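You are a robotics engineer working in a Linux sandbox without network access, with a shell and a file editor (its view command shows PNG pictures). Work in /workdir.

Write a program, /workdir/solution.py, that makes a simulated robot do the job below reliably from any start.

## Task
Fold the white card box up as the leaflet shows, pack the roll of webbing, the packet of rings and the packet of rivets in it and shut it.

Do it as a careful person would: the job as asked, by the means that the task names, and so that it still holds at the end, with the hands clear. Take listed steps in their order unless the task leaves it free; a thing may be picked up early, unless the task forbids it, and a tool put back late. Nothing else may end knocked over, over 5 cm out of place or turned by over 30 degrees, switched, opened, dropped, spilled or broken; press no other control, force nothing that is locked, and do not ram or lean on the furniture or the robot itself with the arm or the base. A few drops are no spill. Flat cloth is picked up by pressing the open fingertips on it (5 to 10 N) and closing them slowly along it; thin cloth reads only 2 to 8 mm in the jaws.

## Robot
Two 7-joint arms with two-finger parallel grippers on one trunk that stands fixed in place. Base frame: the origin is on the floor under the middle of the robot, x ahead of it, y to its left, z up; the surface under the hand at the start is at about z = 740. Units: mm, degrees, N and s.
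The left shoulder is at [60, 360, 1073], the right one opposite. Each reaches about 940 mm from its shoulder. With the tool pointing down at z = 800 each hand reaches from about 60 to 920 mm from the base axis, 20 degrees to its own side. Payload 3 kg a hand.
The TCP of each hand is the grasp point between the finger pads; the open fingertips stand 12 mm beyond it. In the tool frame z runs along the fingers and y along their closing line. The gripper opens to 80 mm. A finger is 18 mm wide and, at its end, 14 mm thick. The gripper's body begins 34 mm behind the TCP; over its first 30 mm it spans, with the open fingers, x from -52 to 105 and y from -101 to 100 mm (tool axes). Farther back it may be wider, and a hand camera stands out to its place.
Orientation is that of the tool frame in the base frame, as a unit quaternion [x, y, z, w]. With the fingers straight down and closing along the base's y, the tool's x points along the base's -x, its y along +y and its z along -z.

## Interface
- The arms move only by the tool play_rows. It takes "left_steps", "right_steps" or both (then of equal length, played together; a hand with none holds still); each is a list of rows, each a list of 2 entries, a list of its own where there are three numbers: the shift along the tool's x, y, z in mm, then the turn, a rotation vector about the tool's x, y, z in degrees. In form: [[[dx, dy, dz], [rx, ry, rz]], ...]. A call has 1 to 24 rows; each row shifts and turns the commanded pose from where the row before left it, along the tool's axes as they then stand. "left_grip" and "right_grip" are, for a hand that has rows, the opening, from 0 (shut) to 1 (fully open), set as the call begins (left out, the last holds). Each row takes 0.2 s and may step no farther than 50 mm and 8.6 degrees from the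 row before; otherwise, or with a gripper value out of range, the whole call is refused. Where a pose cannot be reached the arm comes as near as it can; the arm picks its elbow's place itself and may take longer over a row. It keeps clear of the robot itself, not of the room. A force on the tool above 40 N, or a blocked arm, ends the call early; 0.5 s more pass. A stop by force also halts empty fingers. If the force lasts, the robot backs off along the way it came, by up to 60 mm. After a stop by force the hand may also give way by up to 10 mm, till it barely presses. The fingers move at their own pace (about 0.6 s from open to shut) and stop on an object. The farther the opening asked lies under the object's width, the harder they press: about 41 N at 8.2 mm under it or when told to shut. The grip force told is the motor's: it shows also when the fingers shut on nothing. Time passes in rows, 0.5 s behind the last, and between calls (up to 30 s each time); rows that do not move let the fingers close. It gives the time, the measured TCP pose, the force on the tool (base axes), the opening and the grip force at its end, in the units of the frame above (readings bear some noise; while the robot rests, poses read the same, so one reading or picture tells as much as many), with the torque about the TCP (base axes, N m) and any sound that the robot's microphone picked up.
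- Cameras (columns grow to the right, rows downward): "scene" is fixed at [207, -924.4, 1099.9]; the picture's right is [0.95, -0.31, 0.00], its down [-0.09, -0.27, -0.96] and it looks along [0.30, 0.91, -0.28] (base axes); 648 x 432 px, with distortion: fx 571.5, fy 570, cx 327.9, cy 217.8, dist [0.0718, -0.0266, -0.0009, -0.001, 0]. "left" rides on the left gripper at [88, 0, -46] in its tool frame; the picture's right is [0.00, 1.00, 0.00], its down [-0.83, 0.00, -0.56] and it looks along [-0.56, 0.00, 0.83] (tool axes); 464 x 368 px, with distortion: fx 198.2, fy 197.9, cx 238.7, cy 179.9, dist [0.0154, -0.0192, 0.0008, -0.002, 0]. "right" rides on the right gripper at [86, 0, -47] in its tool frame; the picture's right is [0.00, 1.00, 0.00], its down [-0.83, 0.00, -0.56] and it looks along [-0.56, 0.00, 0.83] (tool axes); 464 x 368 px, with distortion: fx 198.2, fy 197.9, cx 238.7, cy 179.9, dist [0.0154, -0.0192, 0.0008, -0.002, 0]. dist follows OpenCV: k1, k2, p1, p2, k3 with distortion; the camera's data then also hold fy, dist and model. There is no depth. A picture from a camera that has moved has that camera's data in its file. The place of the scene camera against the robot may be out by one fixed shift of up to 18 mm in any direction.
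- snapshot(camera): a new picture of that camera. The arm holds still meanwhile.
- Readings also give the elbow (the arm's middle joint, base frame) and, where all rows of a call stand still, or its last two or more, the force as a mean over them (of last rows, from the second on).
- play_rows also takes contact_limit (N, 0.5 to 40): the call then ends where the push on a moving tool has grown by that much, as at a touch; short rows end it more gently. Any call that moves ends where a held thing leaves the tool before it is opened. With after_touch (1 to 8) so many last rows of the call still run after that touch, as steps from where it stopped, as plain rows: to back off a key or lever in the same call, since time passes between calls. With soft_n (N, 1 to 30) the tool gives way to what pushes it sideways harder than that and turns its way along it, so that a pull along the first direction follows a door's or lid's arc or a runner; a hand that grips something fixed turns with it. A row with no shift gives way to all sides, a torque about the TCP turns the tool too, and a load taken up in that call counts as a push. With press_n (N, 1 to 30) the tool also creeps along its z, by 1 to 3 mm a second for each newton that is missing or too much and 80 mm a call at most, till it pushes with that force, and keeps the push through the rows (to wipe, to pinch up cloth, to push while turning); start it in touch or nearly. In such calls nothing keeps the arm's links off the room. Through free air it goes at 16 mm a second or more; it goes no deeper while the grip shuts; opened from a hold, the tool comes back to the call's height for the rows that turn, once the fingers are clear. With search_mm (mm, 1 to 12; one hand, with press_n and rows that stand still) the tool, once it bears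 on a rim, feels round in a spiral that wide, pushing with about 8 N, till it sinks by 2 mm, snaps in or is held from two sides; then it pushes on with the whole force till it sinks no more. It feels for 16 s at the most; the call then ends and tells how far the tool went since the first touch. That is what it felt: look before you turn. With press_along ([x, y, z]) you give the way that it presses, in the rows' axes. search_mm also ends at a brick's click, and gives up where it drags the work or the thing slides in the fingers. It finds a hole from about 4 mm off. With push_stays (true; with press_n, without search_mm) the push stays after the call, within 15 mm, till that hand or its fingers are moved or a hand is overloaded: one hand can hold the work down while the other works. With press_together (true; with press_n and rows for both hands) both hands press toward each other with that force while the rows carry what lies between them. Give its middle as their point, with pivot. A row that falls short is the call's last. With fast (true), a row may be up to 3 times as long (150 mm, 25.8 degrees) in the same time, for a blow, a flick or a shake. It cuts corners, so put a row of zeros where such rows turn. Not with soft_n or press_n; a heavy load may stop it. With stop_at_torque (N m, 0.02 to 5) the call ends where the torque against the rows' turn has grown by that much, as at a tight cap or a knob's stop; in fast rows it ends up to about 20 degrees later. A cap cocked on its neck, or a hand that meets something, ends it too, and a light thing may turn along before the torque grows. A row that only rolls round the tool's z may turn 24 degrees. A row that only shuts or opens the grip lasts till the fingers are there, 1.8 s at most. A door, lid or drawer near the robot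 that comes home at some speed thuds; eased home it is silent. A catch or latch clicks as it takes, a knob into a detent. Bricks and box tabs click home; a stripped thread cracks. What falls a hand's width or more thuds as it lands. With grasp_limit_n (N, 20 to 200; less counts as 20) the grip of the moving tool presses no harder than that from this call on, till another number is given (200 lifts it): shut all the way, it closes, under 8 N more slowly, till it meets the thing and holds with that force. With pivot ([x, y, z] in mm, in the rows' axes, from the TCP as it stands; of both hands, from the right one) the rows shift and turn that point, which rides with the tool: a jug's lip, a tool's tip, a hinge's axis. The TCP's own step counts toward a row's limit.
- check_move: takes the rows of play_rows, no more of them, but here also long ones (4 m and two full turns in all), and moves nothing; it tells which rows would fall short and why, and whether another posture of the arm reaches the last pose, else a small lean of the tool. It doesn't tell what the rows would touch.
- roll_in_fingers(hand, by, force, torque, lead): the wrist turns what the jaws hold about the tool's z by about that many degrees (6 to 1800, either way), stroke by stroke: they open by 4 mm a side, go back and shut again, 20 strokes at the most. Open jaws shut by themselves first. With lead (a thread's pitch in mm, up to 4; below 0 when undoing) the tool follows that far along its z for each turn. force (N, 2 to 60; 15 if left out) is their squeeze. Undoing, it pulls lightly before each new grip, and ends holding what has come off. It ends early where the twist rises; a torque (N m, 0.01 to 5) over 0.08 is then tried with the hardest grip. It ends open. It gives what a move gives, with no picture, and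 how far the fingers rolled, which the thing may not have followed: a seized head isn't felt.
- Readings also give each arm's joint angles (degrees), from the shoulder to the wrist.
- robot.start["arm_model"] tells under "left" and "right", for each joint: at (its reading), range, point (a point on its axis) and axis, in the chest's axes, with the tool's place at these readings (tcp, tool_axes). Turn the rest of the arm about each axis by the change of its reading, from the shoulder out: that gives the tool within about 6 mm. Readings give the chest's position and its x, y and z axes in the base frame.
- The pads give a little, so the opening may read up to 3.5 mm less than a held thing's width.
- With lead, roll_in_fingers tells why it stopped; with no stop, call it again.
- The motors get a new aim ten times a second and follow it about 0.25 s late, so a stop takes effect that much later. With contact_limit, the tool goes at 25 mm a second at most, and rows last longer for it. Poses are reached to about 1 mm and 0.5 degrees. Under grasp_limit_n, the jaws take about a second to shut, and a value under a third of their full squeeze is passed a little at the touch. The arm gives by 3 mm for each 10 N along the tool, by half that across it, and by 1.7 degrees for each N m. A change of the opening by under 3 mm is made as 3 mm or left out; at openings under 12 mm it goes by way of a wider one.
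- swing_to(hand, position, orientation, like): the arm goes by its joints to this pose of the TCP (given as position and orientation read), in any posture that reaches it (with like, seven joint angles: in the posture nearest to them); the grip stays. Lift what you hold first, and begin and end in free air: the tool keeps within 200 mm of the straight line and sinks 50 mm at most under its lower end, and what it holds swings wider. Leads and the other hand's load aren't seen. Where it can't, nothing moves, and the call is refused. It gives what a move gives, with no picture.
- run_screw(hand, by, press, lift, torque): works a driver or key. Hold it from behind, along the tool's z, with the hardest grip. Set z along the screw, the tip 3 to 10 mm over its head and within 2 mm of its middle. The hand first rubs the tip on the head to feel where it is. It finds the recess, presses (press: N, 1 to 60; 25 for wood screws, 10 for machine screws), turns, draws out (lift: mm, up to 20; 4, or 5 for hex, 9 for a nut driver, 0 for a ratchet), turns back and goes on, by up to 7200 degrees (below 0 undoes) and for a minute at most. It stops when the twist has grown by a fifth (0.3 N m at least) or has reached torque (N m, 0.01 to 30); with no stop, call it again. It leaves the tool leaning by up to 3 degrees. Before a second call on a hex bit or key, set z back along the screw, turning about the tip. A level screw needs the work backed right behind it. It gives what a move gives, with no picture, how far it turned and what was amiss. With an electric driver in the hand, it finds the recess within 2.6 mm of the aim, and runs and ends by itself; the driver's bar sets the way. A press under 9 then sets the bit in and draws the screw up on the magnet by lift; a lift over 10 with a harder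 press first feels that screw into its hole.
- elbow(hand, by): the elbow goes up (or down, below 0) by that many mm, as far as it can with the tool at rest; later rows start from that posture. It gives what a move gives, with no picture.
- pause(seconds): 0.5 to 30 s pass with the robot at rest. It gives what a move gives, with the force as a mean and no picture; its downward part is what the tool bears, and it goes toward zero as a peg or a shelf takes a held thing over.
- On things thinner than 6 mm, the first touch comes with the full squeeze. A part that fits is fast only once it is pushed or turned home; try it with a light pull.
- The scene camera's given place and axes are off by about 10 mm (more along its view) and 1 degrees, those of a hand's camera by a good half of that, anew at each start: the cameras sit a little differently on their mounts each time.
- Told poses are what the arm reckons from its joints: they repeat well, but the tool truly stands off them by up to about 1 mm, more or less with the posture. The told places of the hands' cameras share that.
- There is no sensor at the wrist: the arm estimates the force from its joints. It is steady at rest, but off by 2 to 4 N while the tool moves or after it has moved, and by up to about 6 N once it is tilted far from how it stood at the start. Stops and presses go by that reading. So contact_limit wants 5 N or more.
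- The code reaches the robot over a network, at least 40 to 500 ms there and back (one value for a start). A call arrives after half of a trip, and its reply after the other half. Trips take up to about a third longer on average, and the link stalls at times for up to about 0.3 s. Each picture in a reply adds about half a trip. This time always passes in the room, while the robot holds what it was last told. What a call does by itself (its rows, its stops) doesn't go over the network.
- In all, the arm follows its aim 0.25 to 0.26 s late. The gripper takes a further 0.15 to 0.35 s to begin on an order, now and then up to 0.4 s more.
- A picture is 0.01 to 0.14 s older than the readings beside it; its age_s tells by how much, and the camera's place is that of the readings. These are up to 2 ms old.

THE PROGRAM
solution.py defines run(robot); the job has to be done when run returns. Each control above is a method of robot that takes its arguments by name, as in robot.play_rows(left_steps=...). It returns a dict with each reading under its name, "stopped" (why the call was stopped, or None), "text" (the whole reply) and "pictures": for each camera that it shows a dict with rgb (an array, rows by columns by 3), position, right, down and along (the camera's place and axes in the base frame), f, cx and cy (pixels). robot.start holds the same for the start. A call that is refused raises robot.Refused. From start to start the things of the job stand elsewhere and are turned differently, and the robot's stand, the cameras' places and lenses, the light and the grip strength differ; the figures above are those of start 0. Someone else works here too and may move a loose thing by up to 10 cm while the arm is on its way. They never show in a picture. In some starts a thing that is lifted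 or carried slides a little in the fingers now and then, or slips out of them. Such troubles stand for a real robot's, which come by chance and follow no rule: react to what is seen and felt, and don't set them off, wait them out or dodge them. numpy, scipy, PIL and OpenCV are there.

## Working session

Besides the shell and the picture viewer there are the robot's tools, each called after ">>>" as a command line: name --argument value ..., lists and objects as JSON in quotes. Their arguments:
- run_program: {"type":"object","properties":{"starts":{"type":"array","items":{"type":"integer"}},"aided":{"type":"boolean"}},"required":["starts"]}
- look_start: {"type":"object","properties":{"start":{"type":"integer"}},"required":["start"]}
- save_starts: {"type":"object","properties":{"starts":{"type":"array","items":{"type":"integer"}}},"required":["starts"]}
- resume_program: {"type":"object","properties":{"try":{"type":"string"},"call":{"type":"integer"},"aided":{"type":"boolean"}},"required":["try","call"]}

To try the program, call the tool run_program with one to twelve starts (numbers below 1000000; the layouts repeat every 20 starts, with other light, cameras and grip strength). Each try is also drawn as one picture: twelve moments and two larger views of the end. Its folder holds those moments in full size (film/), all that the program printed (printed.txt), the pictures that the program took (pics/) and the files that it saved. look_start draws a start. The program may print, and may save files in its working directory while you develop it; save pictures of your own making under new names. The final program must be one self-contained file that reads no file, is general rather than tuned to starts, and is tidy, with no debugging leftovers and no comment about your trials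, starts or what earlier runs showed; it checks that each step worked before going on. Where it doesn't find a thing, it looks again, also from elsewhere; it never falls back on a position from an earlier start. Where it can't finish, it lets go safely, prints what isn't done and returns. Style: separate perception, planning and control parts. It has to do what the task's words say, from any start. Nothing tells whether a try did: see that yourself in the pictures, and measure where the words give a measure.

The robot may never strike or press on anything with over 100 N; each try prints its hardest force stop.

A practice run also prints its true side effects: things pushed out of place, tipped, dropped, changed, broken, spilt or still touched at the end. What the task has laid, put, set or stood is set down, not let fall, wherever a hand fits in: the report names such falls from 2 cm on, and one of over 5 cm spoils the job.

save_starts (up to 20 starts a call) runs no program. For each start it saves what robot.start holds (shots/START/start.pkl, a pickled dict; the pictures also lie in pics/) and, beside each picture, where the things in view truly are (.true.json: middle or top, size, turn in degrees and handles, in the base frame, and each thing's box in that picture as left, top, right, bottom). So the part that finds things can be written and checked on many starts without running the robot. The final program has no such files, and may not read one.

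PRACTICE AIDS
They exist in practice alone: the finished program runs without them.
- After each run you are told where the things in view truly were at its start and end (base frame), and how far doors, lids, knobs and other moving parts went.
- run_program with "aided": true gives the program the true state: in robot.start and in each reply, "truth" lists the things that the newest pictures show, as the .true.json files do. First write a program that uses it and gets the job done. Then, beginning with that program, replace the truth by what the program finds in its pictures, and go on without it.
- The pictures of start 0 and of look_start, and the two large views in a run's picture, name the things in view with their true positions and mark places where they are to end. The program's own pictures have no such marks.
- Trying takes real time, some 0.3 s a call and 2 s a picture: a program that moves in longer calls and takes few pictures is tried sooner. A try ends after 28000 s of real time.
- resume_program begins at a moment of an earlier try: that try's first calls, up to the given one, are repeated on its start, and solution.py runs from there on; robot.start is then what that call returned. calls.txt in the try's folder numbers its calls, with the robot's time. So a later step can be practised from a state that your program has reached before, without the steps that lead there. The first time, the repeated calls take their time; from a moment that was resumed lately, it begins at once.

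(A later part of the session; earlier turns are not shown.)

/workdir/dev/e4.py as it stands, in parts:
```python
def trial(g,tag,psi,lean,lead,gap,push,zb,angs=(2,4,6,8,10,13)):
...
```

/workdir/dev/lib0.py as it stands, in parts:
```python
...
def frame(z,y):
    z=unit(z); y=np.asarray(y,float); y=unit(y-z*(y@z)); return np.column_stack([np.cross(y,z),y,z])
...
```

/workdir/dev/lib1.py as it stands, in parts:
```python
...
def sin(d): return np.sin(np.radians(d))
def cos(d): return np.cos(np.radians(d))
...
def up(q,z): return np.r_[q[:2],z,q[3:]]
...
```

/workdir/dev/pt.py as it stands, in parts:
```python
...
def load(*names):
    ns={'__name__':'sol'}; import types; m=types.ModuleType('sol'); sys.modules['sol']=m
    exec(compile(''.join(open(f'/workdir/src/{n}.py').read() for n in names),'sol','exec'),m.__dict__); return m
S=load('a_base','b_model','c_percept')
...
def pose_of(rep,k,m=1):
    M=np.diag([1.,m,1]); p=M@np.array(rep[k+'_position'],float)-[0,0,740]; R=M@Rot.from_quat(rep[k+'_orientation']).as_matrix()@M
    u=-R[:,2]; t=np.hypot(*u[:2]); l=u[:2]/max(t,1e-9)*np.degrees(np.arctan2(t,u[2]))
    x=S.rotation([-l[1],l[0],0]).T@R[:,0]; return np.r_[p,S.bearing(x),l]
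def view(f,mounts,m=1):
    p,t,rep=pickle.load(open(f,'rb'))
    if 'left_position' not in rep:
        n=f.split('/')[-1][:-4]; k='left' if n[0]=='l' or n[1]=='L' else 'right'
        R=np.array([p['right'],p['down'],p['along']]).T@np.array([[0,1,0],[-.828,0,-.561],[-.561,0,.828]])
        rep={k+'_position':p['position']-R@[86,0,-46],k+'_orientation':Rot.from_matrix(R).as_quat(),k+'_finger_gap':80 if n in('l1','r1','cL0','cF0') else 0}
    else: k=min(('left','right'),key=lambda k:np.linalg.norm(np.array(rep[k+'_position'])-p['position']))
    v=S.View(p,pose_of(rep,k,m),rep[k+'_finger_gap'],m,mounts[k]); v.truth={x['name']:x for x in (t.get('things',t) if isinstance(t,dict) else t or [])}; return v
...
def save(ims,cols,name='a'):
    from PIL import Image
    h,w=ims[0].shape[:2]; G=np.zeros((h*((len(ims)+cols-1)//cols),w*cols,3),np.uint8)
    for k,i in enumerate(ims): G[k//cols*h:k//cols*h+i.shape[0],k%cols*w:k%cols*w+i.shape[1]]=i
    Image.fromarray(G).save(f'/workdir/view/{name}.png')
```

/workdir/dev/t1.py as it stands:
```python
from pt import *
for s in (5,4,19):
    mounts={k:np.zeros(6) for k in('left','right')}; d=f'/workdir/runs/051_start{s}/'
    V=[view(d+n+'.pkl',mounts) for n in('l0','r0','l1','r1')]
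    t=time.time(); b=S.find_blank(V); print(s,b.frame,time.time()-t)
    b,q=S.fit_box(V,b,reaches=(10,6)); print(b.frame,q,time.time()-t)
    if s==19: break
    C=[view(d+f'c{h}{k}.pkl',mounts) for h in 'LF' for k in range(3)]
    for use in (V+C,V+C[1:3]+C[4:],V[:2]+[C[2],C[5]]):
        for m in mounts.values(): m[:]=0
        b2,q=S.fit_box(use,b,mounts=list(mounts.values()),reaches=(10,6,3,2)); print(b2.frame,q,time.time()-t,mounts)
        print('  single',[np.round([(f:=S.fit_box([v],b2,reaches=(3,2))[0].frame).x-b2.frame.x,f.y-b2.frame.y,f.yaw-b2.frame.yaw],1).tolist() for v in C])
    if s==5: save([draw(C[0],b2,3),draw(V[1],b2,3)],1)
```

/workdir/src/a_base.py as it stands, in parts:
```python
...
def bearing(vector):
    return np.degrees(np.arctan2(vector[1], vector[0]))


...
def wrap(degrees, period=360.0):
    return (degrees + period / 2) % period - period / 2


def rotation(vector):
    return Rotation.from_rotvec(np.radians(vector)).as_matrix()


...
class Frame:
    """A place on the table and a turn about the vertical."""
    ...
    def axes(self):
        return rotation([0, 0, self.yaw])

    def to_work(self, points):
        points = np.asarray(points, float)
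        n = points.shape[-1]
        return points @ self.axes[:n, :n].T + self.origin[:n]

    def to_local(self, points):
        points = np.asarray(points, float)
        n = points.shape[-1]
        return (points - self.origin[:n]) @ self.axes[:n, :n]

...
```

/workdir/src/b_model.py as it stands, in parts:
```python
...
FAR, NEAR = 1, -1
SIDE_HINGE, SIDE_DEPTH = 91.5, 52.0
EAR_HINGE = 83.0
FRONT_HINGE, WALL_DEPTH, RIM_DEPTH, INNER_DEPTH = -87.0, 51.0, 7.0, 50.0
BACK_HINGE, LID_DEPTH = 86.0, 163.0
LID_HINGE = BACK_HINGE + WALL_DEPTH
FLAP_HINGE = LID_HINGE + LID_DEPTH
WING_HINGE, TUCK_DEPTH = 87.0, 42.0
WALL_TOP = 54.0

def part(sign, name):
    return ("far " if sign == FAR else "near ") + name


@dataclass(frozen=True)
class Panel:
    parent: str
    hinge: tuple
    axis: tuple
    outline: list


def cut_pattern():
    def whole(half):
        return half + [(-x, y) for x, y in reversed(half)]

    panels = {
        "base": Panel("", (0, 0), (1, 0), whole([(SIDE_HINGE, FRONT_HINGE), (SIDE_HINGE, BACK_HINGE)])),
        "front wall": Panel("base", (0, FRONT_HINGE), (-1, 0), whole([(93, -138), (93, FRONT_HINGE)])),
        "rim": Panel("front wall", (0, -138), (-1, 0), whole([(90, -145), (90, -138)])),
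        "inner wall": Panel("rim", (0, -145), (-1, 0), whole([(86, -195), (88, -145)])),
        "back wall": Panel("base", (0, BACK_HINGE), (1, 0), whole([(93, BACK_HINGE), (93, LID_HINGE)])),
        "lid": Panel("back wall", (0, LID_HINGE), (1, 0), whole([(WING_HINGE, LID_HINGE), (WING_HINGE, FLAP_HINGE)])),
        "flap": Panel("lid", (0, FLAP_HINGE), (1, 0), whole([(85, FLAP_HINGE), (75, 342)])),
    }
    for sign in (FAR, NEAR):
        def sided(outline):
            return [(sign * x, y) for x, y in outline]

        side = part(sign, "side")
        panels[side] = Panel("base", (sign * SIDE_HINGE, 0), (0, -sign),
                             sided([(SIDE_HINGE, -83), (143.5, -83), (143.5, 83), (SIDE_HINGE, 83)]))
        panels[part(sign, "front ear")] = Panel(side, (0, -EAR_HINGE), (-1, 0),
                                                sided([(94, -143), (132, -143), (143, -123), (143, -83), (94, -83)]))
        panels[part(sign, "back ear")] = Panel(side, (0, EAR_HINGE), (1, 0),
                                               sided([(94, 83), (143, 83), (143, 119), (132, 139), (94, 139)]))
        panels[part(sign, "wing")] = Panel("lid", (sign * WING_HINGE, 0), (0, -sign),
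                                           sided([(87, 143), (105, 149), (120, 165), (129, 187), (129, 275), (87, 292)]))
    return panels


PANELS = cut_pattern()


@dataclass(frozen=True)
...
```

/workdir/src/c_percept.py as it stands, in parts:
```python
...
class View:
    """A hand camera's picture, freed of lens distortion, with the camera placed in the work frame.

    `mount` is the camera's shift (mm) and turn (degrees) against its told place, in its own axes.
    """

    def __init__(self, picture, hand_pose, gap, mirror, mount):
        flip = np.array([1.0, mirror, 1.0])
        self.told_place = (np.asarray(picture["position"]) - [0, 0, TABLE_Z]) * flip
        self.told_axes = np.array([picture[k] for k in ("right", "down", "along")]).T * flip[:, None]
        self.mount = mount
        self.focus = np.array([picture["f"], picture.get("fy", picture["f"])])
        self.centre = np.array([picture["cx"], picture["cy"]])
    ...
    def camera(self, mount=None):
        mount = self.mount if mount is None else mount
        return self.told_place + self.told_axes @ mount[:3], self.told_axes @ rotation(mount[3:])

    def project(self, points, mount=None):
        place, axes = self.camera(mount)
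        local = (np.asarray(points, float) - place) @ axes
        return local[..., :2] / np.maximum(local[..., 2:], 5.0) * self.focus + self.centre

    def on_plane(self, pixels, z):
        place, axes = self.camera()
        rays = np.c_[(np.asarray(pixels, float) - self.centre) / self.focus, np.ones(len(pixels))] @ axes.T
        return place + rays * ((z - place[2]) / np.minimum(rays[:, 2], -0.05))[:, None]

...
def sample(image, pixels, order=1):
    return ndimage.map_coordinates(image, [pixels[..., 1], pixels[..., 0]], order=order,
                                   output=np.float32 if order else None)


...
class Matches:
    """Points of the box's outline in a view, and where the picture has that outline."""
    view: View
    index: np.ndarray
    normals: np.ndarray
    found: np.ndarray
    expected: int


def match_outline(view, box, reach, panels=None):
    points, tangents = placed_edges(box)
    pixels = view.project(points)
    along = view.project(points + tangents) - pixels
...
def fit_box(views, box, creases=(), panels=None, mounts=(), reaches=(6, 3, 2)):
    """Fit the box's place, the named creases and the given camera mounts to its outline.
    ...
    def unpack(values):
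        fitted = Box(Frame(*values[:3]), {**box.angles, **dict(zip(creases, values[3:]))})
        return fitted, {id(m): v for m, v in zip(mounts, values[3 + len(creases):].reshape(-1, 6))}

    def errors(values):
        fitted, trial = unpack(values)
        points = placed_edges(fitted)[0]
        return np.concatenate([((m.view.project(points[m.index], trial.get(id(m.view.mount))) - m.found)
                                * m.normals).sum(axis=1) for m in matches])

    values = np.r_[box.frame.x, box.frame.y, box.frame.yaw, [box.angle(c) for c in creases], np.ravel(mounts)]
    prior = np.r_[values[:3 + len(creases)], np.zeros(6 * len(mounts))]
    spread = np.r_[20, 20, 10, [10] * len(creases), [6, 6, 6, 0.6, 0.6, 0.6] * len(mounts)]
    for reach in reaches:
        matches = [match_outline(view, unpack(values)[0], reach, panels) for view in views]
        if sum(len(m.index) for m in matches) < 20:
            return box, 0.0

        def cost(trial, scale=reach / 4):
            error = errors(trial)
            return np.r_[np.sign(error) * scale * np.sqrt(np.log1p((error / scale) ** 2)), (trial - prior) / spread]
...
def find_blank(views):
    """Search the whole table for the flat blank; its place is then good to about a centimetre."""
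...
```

View /workdir/view/a.png

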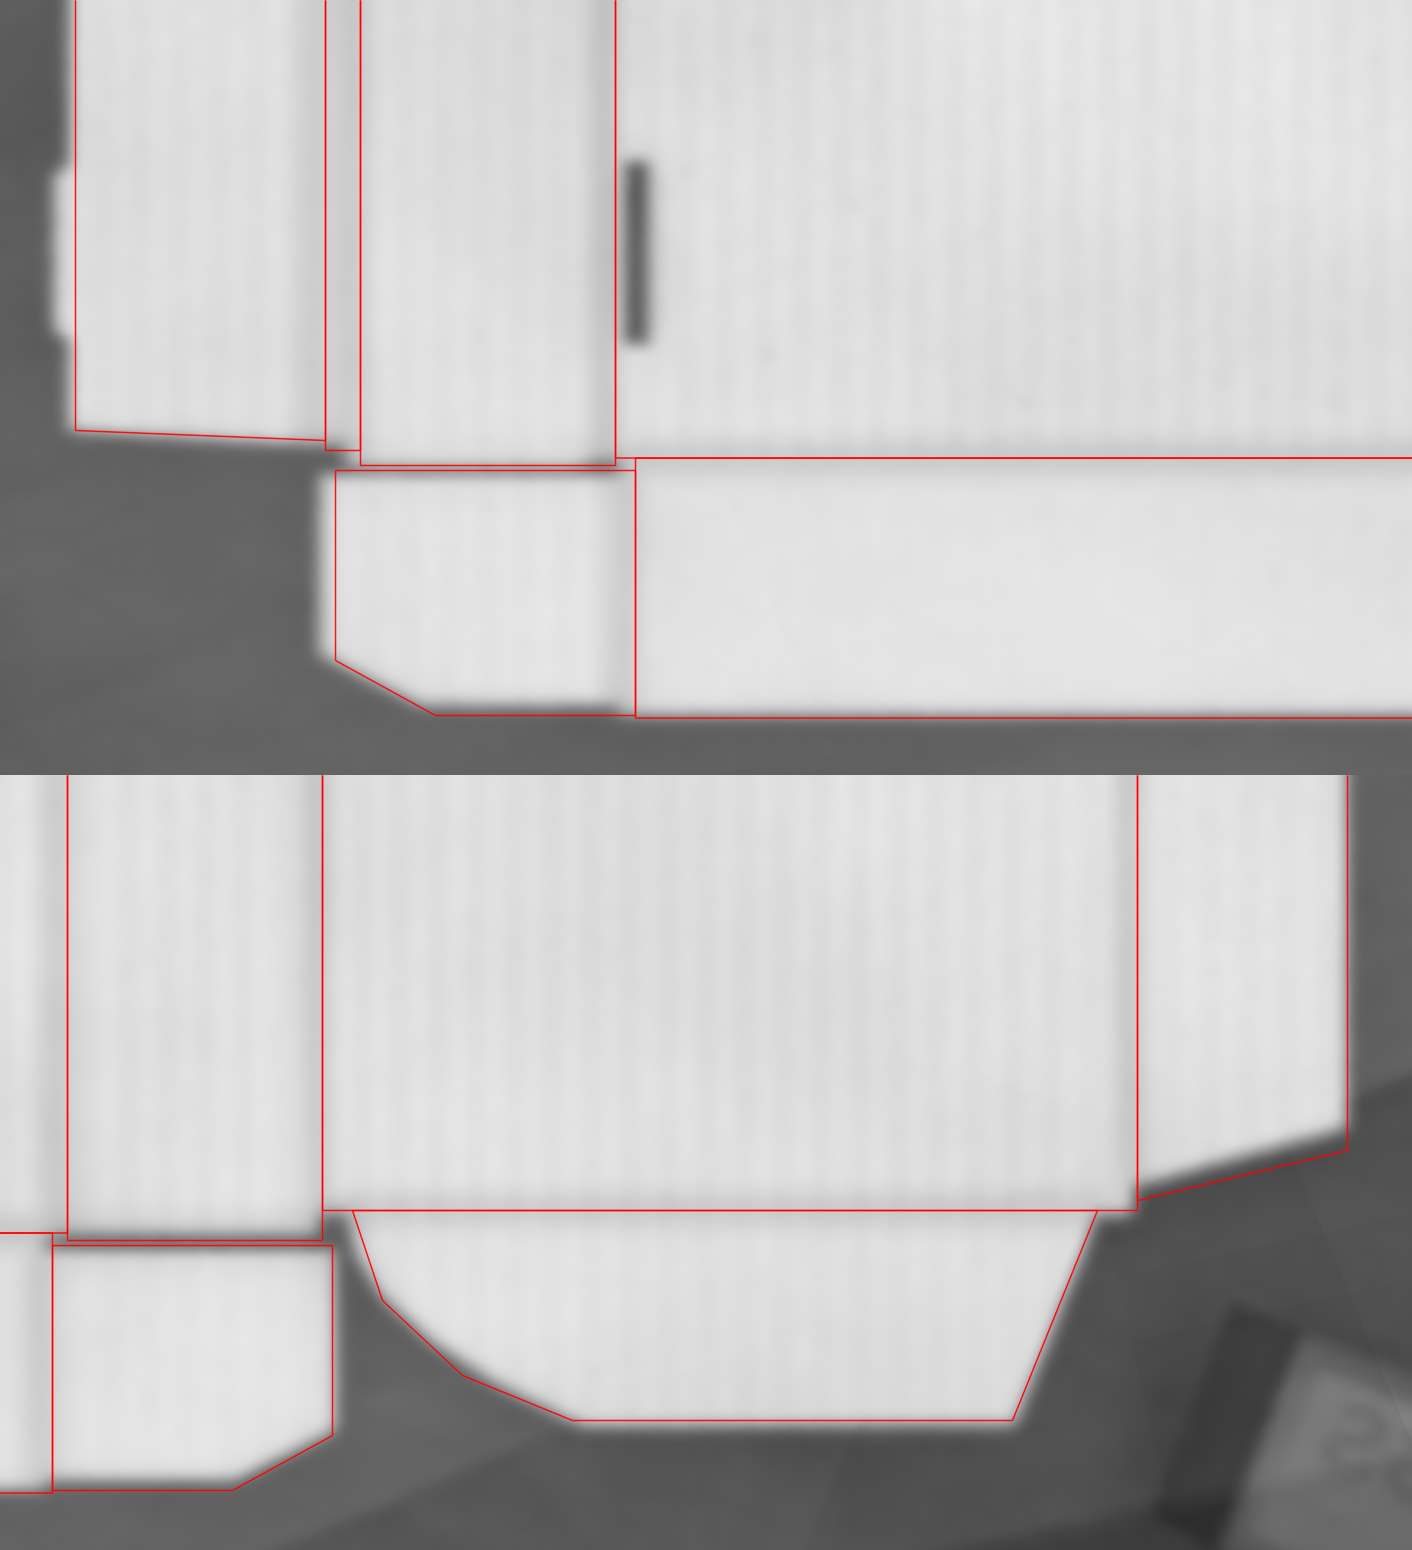

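```bash
cd /workdir/src && python3 - <<'E'
s=open('b_model.py').read()
s=s.replace("whole([(86, -195), (88, -145)])","whole([(85.8, -195.7), (88.3, -145)])")
s=s.replace("whole([(85, FLAP_HINGE), (75, 342)])","whole([(81.5, FLAP_HINGE), (70.2, 341.5)])")
s=s.replace("(143.5, -83), (143.5, 83)","(142.6, -83), (142.6, 83)")
s=s.replace("sided([(94, -143), (132, -143), (143, -123), (143, -83), (94, -83)])","sided([(94, -145.7), (131, -145.7), (140.6, -126), (140.6, -83), (94, -83)])")
s=s.replace("sided([(94, 83), (143, 83), (143, 119), (132, 139), (94, 139)])","sided([(94, 83), (140.6, 83), (140.6, 119), (131, 139.2), (94, 139.2)])")
s=s.replace("""sided([(87, 143), (105, 149), (120, 165), (129, 187), (129, 275), (87, 292)]))""","""sided([(87, 142), (104, 148.5), (118, 166), (129.6, 190), (129.6, 275), (87, 292)]))
        panels[part(sign, "tab")] = Panel("inner wall", (0, 0), (1, 0),
                                          sided([(33, -198.8), (67, -198.8), (67, -195.7), (33, -195.7)]))""")
open('b_model.py','w').write(s)
s=open('c_percept.py').read()
s=s.replace("""    `mount` is the camera's shift (mm) and turn (degrees) against its told place, in its own axes.
""","""    `mount` holds the camera's shift (mm) and turn (degrees) against its told place, in its own
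    axes, and how far bright things bloom in its pictures (pixels).
""")
s=s.replace("rotation(mount[3:])","rotation(mount[3:6])")
s=s.replace("""        return fitted, {id(m): v for m, v in zip(mounts, values[3 + len(creases):].reshape(-1, 6))}
""","""        return fitted, {id(m): v for m, v in zip(mounts, values[3 + len(creases):].reshape(-1, 7))}
""")
s=s.replace("""        return np.concatenate([((m.view.project(points[m.index], trial.get(id(m.view.mount))) - m.found)
                                * m.normals).sum(axis=1) for m in matches])
""","""        return np.concatenate([m.errors(points, trial.get(id(m.view.mount), m.view.mount)) for m in matches])
""")
s=s.replace("""    expected: int

""","""    expected: int

    def errors(self, points, mount):
        return ((self.view.project(points[self.index], mount) - self.found) * self.normals).sum(axis=1) + mount[6]

""",1)
s=s.replace("np.zeros(6 * len(mounts))","np.zeros(7 * len(mounts))").replace("[6, 6, 6, 0.6, 0.6, 0.6]","[6, 6, 6, 0.6, 0.6, 0.6, 0.3]")
s+='''

@dataclass(frozen=True)
class Sighting:
    """One of the goods as it lies: `goods` has the size it shows that way up."""
    goods: Goods
    frame: Frame
    misfit: float

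    def corners(self):
        return self.frame.to_work(self.goods.corners())


def ways_up(goods):
    on_edge = replace(goods, width=goods.height, height=goods.width, round=False)
    return (goods, on_edge) if goods.round else (goods, on_edge, replace(on_edge, length=goods.width, height=goods.length))


def find_goods(view, goods, floor=0.0):
    """The patch of the thing's colour that has its shape, or None."""
    hue = np.array(goods.hue)
    strength = view.hue @ hue / (hue @ hue)
    off_hue = np.linalg.norm(view.hue - strength[..., None] * hue, axis=2)
    greenish = hue[0] < 0
    mask = (strength > (0.55 if greenish else 0.3)) & (off_hue < 0.3) & (view.light > (-1.0 if greenish else -1.8))
    mask = cv2.morphologyEx((mask & view.usable).astype(np.uint8), cv2.MORPH_CLOSE, np.ones((5, 5), np.uint8))
    border = cv2.dilate((~view.usable).astype(np.uint8), np.ones((3, 3), np.uint8)) > 0
    directions = np.array([(cos(a), sin(a)) for a in range(0, 360, 10)])
    count, labels, stats, _ = cv2.connectedComponentsWithStats(mask)
    best = None
    for label in range(1, count):
        patch = labels == label
        if not 25 < stats[label, cv2.CC_STAT_AREA] < 20000 or (patch & border).sum() > 3:
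            continue
        hull = cv2.convexHull(np.argwhere(patch)[:, ::-1].astype(np.float32))[:, 0]
        outline = view.on_plane(hull, floor + goods.height)[:, :2]
        if not 0.6 * goods.length < np.linalg.norm(np.ptp(outline, axis=0)) < 3 * goods.length:
            continue
        reach = (hull @ directions.T).max(axis=0) + 0.5
        scale = np.linalg.norm(view.camera()[0] - np.r_[outline.mean(axis=0), floor]) / view.focus[0]
        for rank, shape in enumerate(ways_up(goods)):
            def errors(values):
                corners = Frame(*values[:3]).to_work(shape.corners()) + [0, 0, floor]
                return np.r_[(view.project(corners) @ directions.T).max(axis=0) + values[3] - reach, 3 * values[3]]

            for yaw in (0,) if shape.round else (0, 60, 120):
                fit = least_squares(errors, [*outline.mean(axis=0), yaw, 0], loss="soft_l1", max_nfev=20)
                misfit = np.sqrt(np.mean(fit.fun ** 2)) * scale + (0.8 if rank else 0.0)
                if misfit < 1.5 + scale and (best is None or misfit < best.misfit):
                    best = Sighting(shape, Frame(*fit.x[:3]), misfit)
    return best
'''
open('c_percept.py','w').write(s)
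E
cd ../dev; sed -i 's/np.zeros(6)/np.zeros(7)/' t1.py; cat > t3.py <<'E'
from pt import *
ims=[]
for s in (5,4,19):
    mounts={k:np.zeros(7) for k in('left','right')}; d=f'/workdir/runs/051_start{s}/'
    V=[view(d+n+'.pkl',mounts) for n in('l0','r0','l1','r1')]
    b=S.find_blank(V)
    C=[view(d+f'c{h}{k}.pkl',mounts) for h in 'LF' for k in range(3)] if s!=19 else []
    b2,q=S.fit_box(V+C,b,mounts=list(mounts.values()),reaches=(10,6,3,2)); print(np.array([b2.frame.x,b2.frame.y,b2.frame.yaw,q]),mounts)
    print('  single',[np.round([(f:=S.fit_box([v],b2,reaches=(3,2))[0].frame).x-b2.frame.x,f.y-b2.frame.y,f.yaw-b2.frame.yaw],1).tolist() for v in C])
    T={}
    for v in V+C: T.update(v.truth)
    for g in S.GOODS:
        o=[]
        for v in V+C:
            t=time.time(); f=S.find_goods(v,g); t=time.time()-t
            if f: o.append(np.round([f.frame.x-T[g.name]['centre'][0],f.frame.y-T[g.name]['centre'][1],0 if g.round else S.wrap(f.frame.yaw-T[g.name]['yaw'],180),f.misfit,f.goods.height,t],1).tolist())
            elif g.name in v.truth: o.append('x')
        print('  ',g.name,o)
E
python3 t3.py
```

```text
[439.53  -8.15  12.44   0.98] {'left': array([ 1.35,  4.89,  3.21, -0.48,  0.16,  0.26,  0.1 ]), 'right': array([-1.54,  3.07, -7.93, -0.2 , -0.08, -0.11,  0.11])}
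  single [[-0.6, 0.0, -0.0], [-0.1, -0.2, 0.0], [-0.7, -0.7, -0.0], [0.4, 0.6, 0.0], [0.3, 0.3, 0.1], [0.9, 0.2, -0.1]]
   roll of webbing ['x', [0.3, 0.1, 0.0, 1.4, 20.0, 0.1], 'x', 'x', 'x', 'x', 'x', 'x', 'x', [0.9, -0.6, 0.0, 2.0, 20.0, 0.0]]
   packet of rings ['x', [0.3, 0.1, 0.6, 1.7, 20.0, 0.0], 'x', [1.2, -0.1, 0.4, 1.4, 20.0, 0.0], 'x', 'x', 'x', 'x', 'x', 'x']
   packet of rivets ['x', 'x', [-1.8, 0.3, -0.4, 1.4, 20.0, 0.0], 'x', 'x', 'x', 'x', 'x', 'x', 'x']
[474.8  108.53 157.14   1.  ] {'left': array([ 2.3 ,  1.42, -8.08,  0.2 , -0.36,  0.24,  0.28]), 'right': array([-0.68, -0.19, -3.49, -0.24,  0.19,  0.18,  0.2 ])}
  single [[0.3, 0.5, 0.0], [0.3, 0.4, -0.1], [0.1, 0.4, 0.0], [-0.1, -0.5, 0.0], [-0.2, -0.4, -0.1], [-0.2, -0.1, 0.0]]
   roll of webbing ['x', [0.2, 0.9, 0.0, 1.6, 20.0, 0.1], 'x', 'x', 'x', 'x', 'x', 'x', 'x', 'x']
   packet of rings ['x', 'x', 'x', [0.7, 0.6, -0.4, 1.3, 20.0, 0.0], 'x', 'x', 'x', [0.4, -0.3, -0.4, 2.4, 20.0, 0.0], 'x', 'x']
   packet of rivets ['x', 'x', [0.9, 1.7, 0.6, 1.2, 20.0, 0.0], 'x', [2.2, 2.4, 1.5, 1.0, 20.0, 0.0], 'x', 'x', [1.9, 1.5, 2.4, 1.2, 20.0, 0.0], 'x', 'x']
[675.84 -30.28  23.93   1.  ] {'left': array([-3.16, -1.35, -0.5 ,  0.48,  0.01, -0.12,  0.34]), 'right': array([ 2.95,  2.45, -2.61, -0.27, -0.21,  0.71, -0.12])}
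  single []
   roll of webbing [[-0.7, -4.7, 0.0, 3.7, 20.0, 0.1], [-0.6, 0.2, 0.0, 0.7, 20.0, 0.1], 'x', [-0.8, 0.5, 0.0, 1.0, 20.0, 0.1]]
   packet of rings ['x', 'x', 'x', 'x']
   packet of rivets ['x', 'x', [-1.4, 0.9, -1.6, 1.5, 20.0, 0.0], 'x']
```

```bash
cd /workdir/dev; cat > t4.py <<'E'
from pt import *
import cv2,collections
A=collections.defaultdict(list)
for i in range(20):
    T={}
    for c in('scene','left','right'):
        d=json.load(open(f'../shots/{i}/pics/000_{c}.true.json')); d=d['things'] if isinstance(d,dict) else d
        for x in d: T[x['name']]=x
    b=T['white card box']; c=np.array(b['centre'][:2]); yaw=b['yaw']
    if 'white card box lid' in T: yaw=S.bearing(T['white card box lid']['axis'])
    F=S.Frame(*c,yaw)
    for n,t in T.items():
        if n.startswith('white card box ') and 'pivot' in t: A[n[15:]].append(np.r_[F.to_local(t['pivot'][:2]),F.to_local(t['centre'][:2])])
for n,v in sorted(A.items()): print(n,len(v),np.mean(v,0).round(1))
ims=[]
for f,gi,c in(('5/l0',2,(302,188)),('4/l0',2,(283,222)),('19/l0',2,(290,215)),('19/r0',1,(198,220)),('4/r0',1,(265,150)),('5/cL0',2,(440,195))):
    v=view(f'../runs/051_start{f}.pkl',{k:np.zeros(7) for k in('left','right')}); hue=np.array(S.GOODS[gi].hue)
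    st=v.hue@hue/(hue@hue); off=np.linalg.norm(v.hue-st[...,None]*hue,axis=2)
    sl=np.s_[c[1]-24:c[1]+24,c[0]-24:c[0]+24]
    ims+=[cv2.resize(x[sl].clip(0,255).astype(np.uint8),None,fx=5,fy=5,interpolation=0) for x in (v.rgb*(.5+.5*v.usable[...,None]),np.dstack([(st>.3)*120+(st>.55)*130,(off<.3)*90,(v.light<-1)*255]))]
save(ims,6)
E
python3 t4.py
```

```text
back wall 20 [ -0.1  86.7  -0.2 112.4]
front wall 17 [   0.1  -86.6   -0.  -112.2]
inner wall 19 [   0.1 -144.4    0.1 -169.4]
left back ear 10 [-117.9   83.3 -117.1  111.6]
left front ear 11 [-117.5  -83.3 -116.9 -112.3]
left lid wing 12 [ -87.3  219.2 -107.1  222.6]
left side 6 [ -91.4    0.1 -117.1    0.2]
lid 19 [ -0.1 137.7  -0.3 219.4]
lid flap 13 [ -0.3 300.6  -0.  321.8]
right back ear 18 [117.6  83.4 116.9 111.9]
right front ear 14 [ 117.7  -83.   117.1 -112.3]
right lid wing 18 [ 86.8 219.4 106.7 222.7]
right side 13 [ 91.4   0.  117.    0.1]
wall top 18 [   0.1 -137.5    0.1 -141.1]
```

View /workdir/view/a.png

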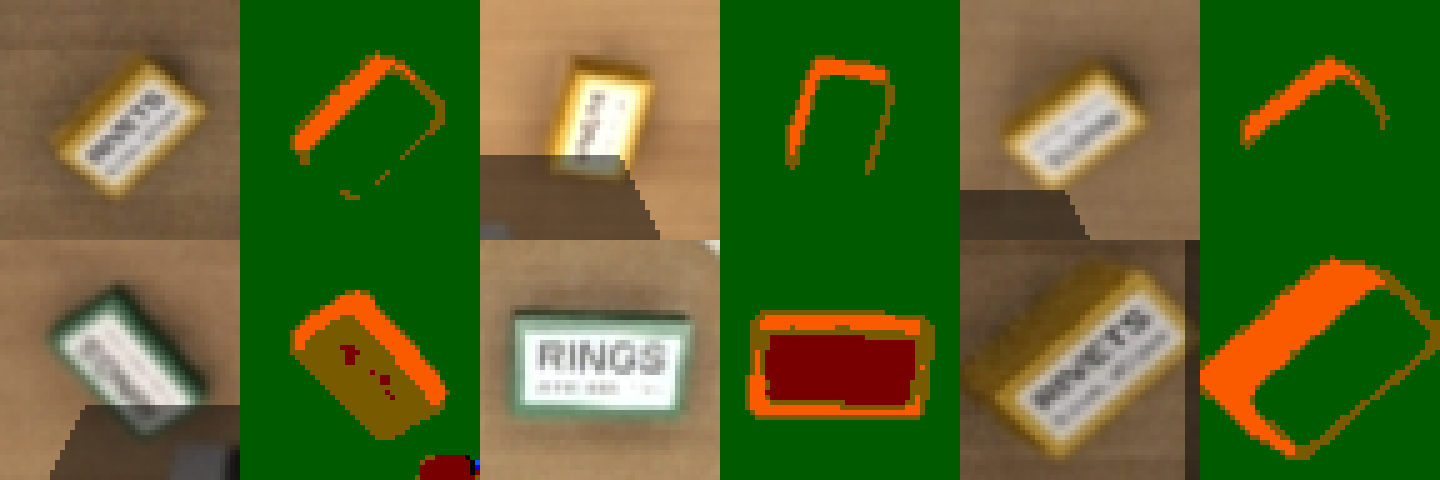

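```bash
cd /workdir/src && python3 - <<'E'
s=open('b_model.py').read()
s=s.replace("SIDE_HINGE, SIDE_DEPTH = 91.5, 52.0\nEAR_HINGE = 83.0\nFRONT_HINGE, WALL_DEPTH, RIM_DEPTH, INNER_DEPTH = -87.0, 51.0, 7.0, 50.0\nBACK_HINGE, LID_DEPTH = 86.0, 163.0",
"WALL_DEPTH, RIM_DEPTH, INNER_DEPTH, LID_DEPTH, TUCK_DEPTH = 51.0, 7.0, 50.0, 163.0, 42.5\nSIDE_HINGE, EAR_HINGE, WING_HINGE = 91.5, 83.2, 87.0\nFRONT_HINGE, BACK_HINGE = -86.6, 86.6\nRIM_HINGE = FRONT_HINGE - WALL_DEPTH\nINNER_HINGE = RIM_HINGE - RIM_DEPTH")
s=s.replace("WING_HINGE, TUCK_DEPTH = 87.0, 42.0\n","")
a=s.index("    panels = {\n"); b=s.index("    return panels")
s=s[:a]+'''    def strip(parent, hinge, end, root_width, end_width):
        return Panel(parent, (0, hinge), (np.sign(end - hinge), 0), whole([(root_width, hinge), (end_width, end)]))

    panels = {
        "base": strip("", FRONT_HINGE, BACK_HINGE, SIDE_HINGE, SIDE_HINGE),
        "front wall": strip("base", FRONT_HINGE, RIM_HINGE, 93, 93),
        "rim": strip("front wall", RIM_HINGE, INNER_HINGE, 90, 90),
        "inner wall": strip("rim", INNER_HINGE, INNER_HINGE - INNER_DEPTH, 88.3, 85.8),
        "back wall": strip("base", BACK_HINGE, LID_HINGE, 92, 92),
        "lid": strip("back wall", LID_HINGE, FLAP_HINGE, WING_HINGE, WING_HINGE),
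        "flap": strip("lid", FLAP_HINGE, FLAP_HINGE + TUCK_DEPTH, 81.5, 70.2),
    }
    for sign in (FAR, NEAR):
        side = part(sign, "side")
        for name, parent, hinge, axis, outline in (
            ("side", "base", (sign * SIDE_HINGE, 0), (0, -sign),
             [(SIDE_HINGE, -83.2), (142.6, -83.2), (142.6, 83.2), (SIDE_HINGE, 83.2)]),
            ("front ear", side, (0, -EAR_HINGE), (-1, 0),
             [(94, -144.3), (131, -144.3), (140.6, -124.6), (140.6, -83.2), (94, -83.2)]),
            ("back ear", side, (0, EAR_HINGE), (1, 0),
             [(94, 83.2), (140.6, 83.2), (140.6, 120.4), (131, 140.6), (94, 140.6)]),
            ("wing", "lid", (sign * WING_HINGE, 0), (0, -sign),
             [(87, 143.4), (104, 150), (118, 167.4), (129.6, 191.4), (129.6, 276.4), (87, 293.4)]),
            ("tab", "inner wall", (0, 0), (1, 0), [(33, -197.5), (67, -197.5), (67, -194.6), (33, -194.6)]),
        ):
            panels[part(sign, name)] = Panel(parent, hinge, axis, [(sign * x, y) for x, y in outline])
'''+s[b:]
open('b_model.py','w').write(s)
s=open('c_percept.py').read()
a=s.index("def find_goods"); b=s.index("        hull = cv2.convexHull(np.argwhere")
s=s[:a]+'''def coloured_patches(view, goods):
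    """Whole patches of the thing's colour, each together with the white label on it."""
    hue = np.array(goods.hue)
    strength = view.hue @ hue / (hue @ hue)
    off_hue = np.linalg.norm(view.hue - strength[..., None] * hue, axis=2)
    greenish = hue[0] < 0
    colour = (strength > (0.55 if greenish else 0.3)) & (off_hue < 0.3) & (view.light > (-1.0 if greenish else -1.8))
    mask = colour.copy()
    if not goods.round:
        _, labels, stats, _ = cv2.connectedComponentsWithStats((view.card > 0.45).astype(np.uint8), connectivity=4)
        label_size = 1.4 * goods.length * view.focus[0] / (view.camera()[0][2] - goods.height)
        mask |= (stats[:, 2:4].max(axis=1) < label_size)[labels]
    mask = cv2.morphologyEx((mask & view.usable).astype(np.uint8), cv2.MORPH_CLOSE, np.ones((5, 5), np.uint8))
    border = cv2.dilate((~view.usable).astype(np.uint8), np.ones((3, 3), np.uint8)) > 0
    count, labels, stats, _ = cv2.connectedComponentsWithStats(mask)
    for label in np.flatnonzero((stats[:, 4] > 60) & (stats[:, 4] < 25000)):
        patch = labels == label
        if (patch & border).sum() <= 3 and colour[patch].mean() > 0.06:
            yield patch


def find_goods(view, goods, floor=0.0):
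    """The patch of the thing's colour that has its shape, or None."""
    directions = np.array([(cos(a), sin(a)) for a in range(0, 360, 10)])
    best = None
    for patch in coloured_patches(view, goods):
'''+s[b:]
s=s.replace("reach = (hull @ directions.T).max(axis=0) + 0.5","reach = (hull @ directions.T).max(axis=0)")
s=s.replace("3 * values[3]]","values[3]]")
open('c_percept.py','w').write(s)
E
cd ../dev; python3 t3.py; cat > t5.py <<'E'
from pt import *
bad=[];E=[]
for i in range(20):
    s=pickle.load(open(f'../shots/{i}/start.pkl','rb')); T={}
    for c in('scene','left','right'):
        d=json.load(open(f'../shots/{i}/pics/000_{c}.true.json')); d=d['things'] if isinstance(d,dict) else d
        for x in d: T[x['name']]=x; T[x['name'],c]=x
    for k in('left','right'):
        v=S.View(s['pictures'][k],pose_of(s,k),80,1,np.zeros(7))
        for g in S.GOODS:
            f=S.find_goods(v,g); t=T[g.name]
            px=v.project(S.Frame(*t['centre'][:2],t['yaw']).to_work(g.corners())); vis=all(S.sample(v.usable,px+o,0).all() for o in([5,5],[-5,5],[0,-5]))
            if f:
                e=np.hypot(f.frame.x-t['centre'][0],f.frame.y-t['centre'][1]); E.append((e,f.misfit))
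                if e>15 or f.goods.height!=20: bad.append((i,k,g.name,round(e),round(f.misfit,1),f.goods.height))
            elif vis: bad.append((i,k,g.name,'missed'))
print(len(E),np.percentile(E,[50,90,100],axis=0),bad)
E
python3 t5.py
```

```text
[439.82  -9.52  12.44   0.99] {'left': array([ 1.35,  4.94,  3.07, -0.48,  0.17,  0.25,  0.1 ]), 'right': array([-1.51,  3.22, -8.01, -0.18, -0.09, -0.11,  0.1 ])}
  single [[-0.6, 0.1, -0.0], [-0.1, -0.2, 0.0], [-0.6, -0.7, -0.0], [0.4, 0.5, 0.0], [0.3, 0.3, 0.0], [0.8, 0.3, -0.1]]
   roll of webbing ['x', [0.2, 0.1, 0.0, 0.5, 20.0, 0.1], 'x', 'x', 'x', 'x', 'x', 'x', 'x', [0.9, -0.6, 0.0, 2.0, 20.0, 0.0]]
   packet of rings ['x', [0.3, 0.3, 0.3, 1.4, 20.0, 0.1], 'x', [1.1, -0.1, 0.4, 1.2, 20.0, 0.1], 'x', 'x', 'x', 'x', 'x', 'x']
   packet of rivets [[-1.1, 0.3, 0.5, 1.2, 20.0, 0.1], 'x', [-1.8, 0.4, -0.4, 1.3, 20.0, 0.0], 'x', 'x', 'x', 'x', 'x', 'x', 'x']
[475.36 109.8  157.13   1.  ] {'left': array([ 2.36,  1.49, -8.12,  0.21, -0.36,  0.24,  0.28]), 'right': array([-0.59, -0.19, -3.6 , -0.25,  0.17,  0.18,  0.2 ])}
  single [[0.3, 0.6, 0.0], [0.3, 0.4, -0.1], [0.1, 0.4, 0.1], [-0.2, -0.5, 0.0], [-0.1, -0.4, -0.1], [-0.2, -0.1, 0.0]]
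   roll of webbing ['x', [0.2, 0.9, 0.0, 0.6, 20.0, 0.1], 'x', 'x', 'x', 'x', 'x', 'x', 'x', 'x']
   packet of rings ['x', [0.3, 0.3, 1.0, 1.5, 20.0, 0.0], 'x', [0.7, 0.5, -0.5, 0.9, 20.0, 0.1], [1.3, -0.7, -0.7, 2.1, 20.0, 0.1], 'x', 'x', [1.2, -1.3, 0.1, 2.2, 20.0, 0.1], 'x', 'x']
   packet of rivets ['x', 'x', [1.0, 1.7, 0.7, 1.1, 20.0, 0.0], 'x', [2.3, 2.5, 1.6, 0.9, 20.0, 0.1], 'x', 'x', [1.9, 1.5, 2.4, 1.2, 20.0, 0.1], 'x', 'x']
[676.2  -31.59  23.93   1.  ] {'left': array([-2.83, -1.39, -0.64,  0.51, -0.02, -0.13,  0.35]), 'right': array([ 2.77,  2.57, -2.74, -0.25, -0.2 ,  0.71, -0.12])}
  single []
   roll of webbing [[-0.9, -5.1, 0.0, 3.7, 20.0, 0.1], [-0.7, 0.1, 0.0, 0.5, 20.0, 0.0], 'x', [-0.9, 0.4, 0.0, 0.4, 20.0, 0.1]]
   packet of rings ['x', 'x', 'x', [-2.4, -0.1, 1.7, 2.0, 20.0, 0.1]]
   packet of rivets [[-4.8, 1.3, -3.0, 2.9, 20.0, 0.0], 'x', [-1.6, 1.0, -0.2, 1.5, 20.0, 0.0], 'x']
43 [[ 6.59  1.03]
 [13.56  1.54]
 [19.59  1.95]] [(0, 'left', 'packet of rivets', 19, np.float64(1.0), 20), (7, 'right', 'packet of rings', 16, np.float64(1.6), 20), (17, 'right', 'roll of webbing', 20, np.float64(1.0), 20)]
```

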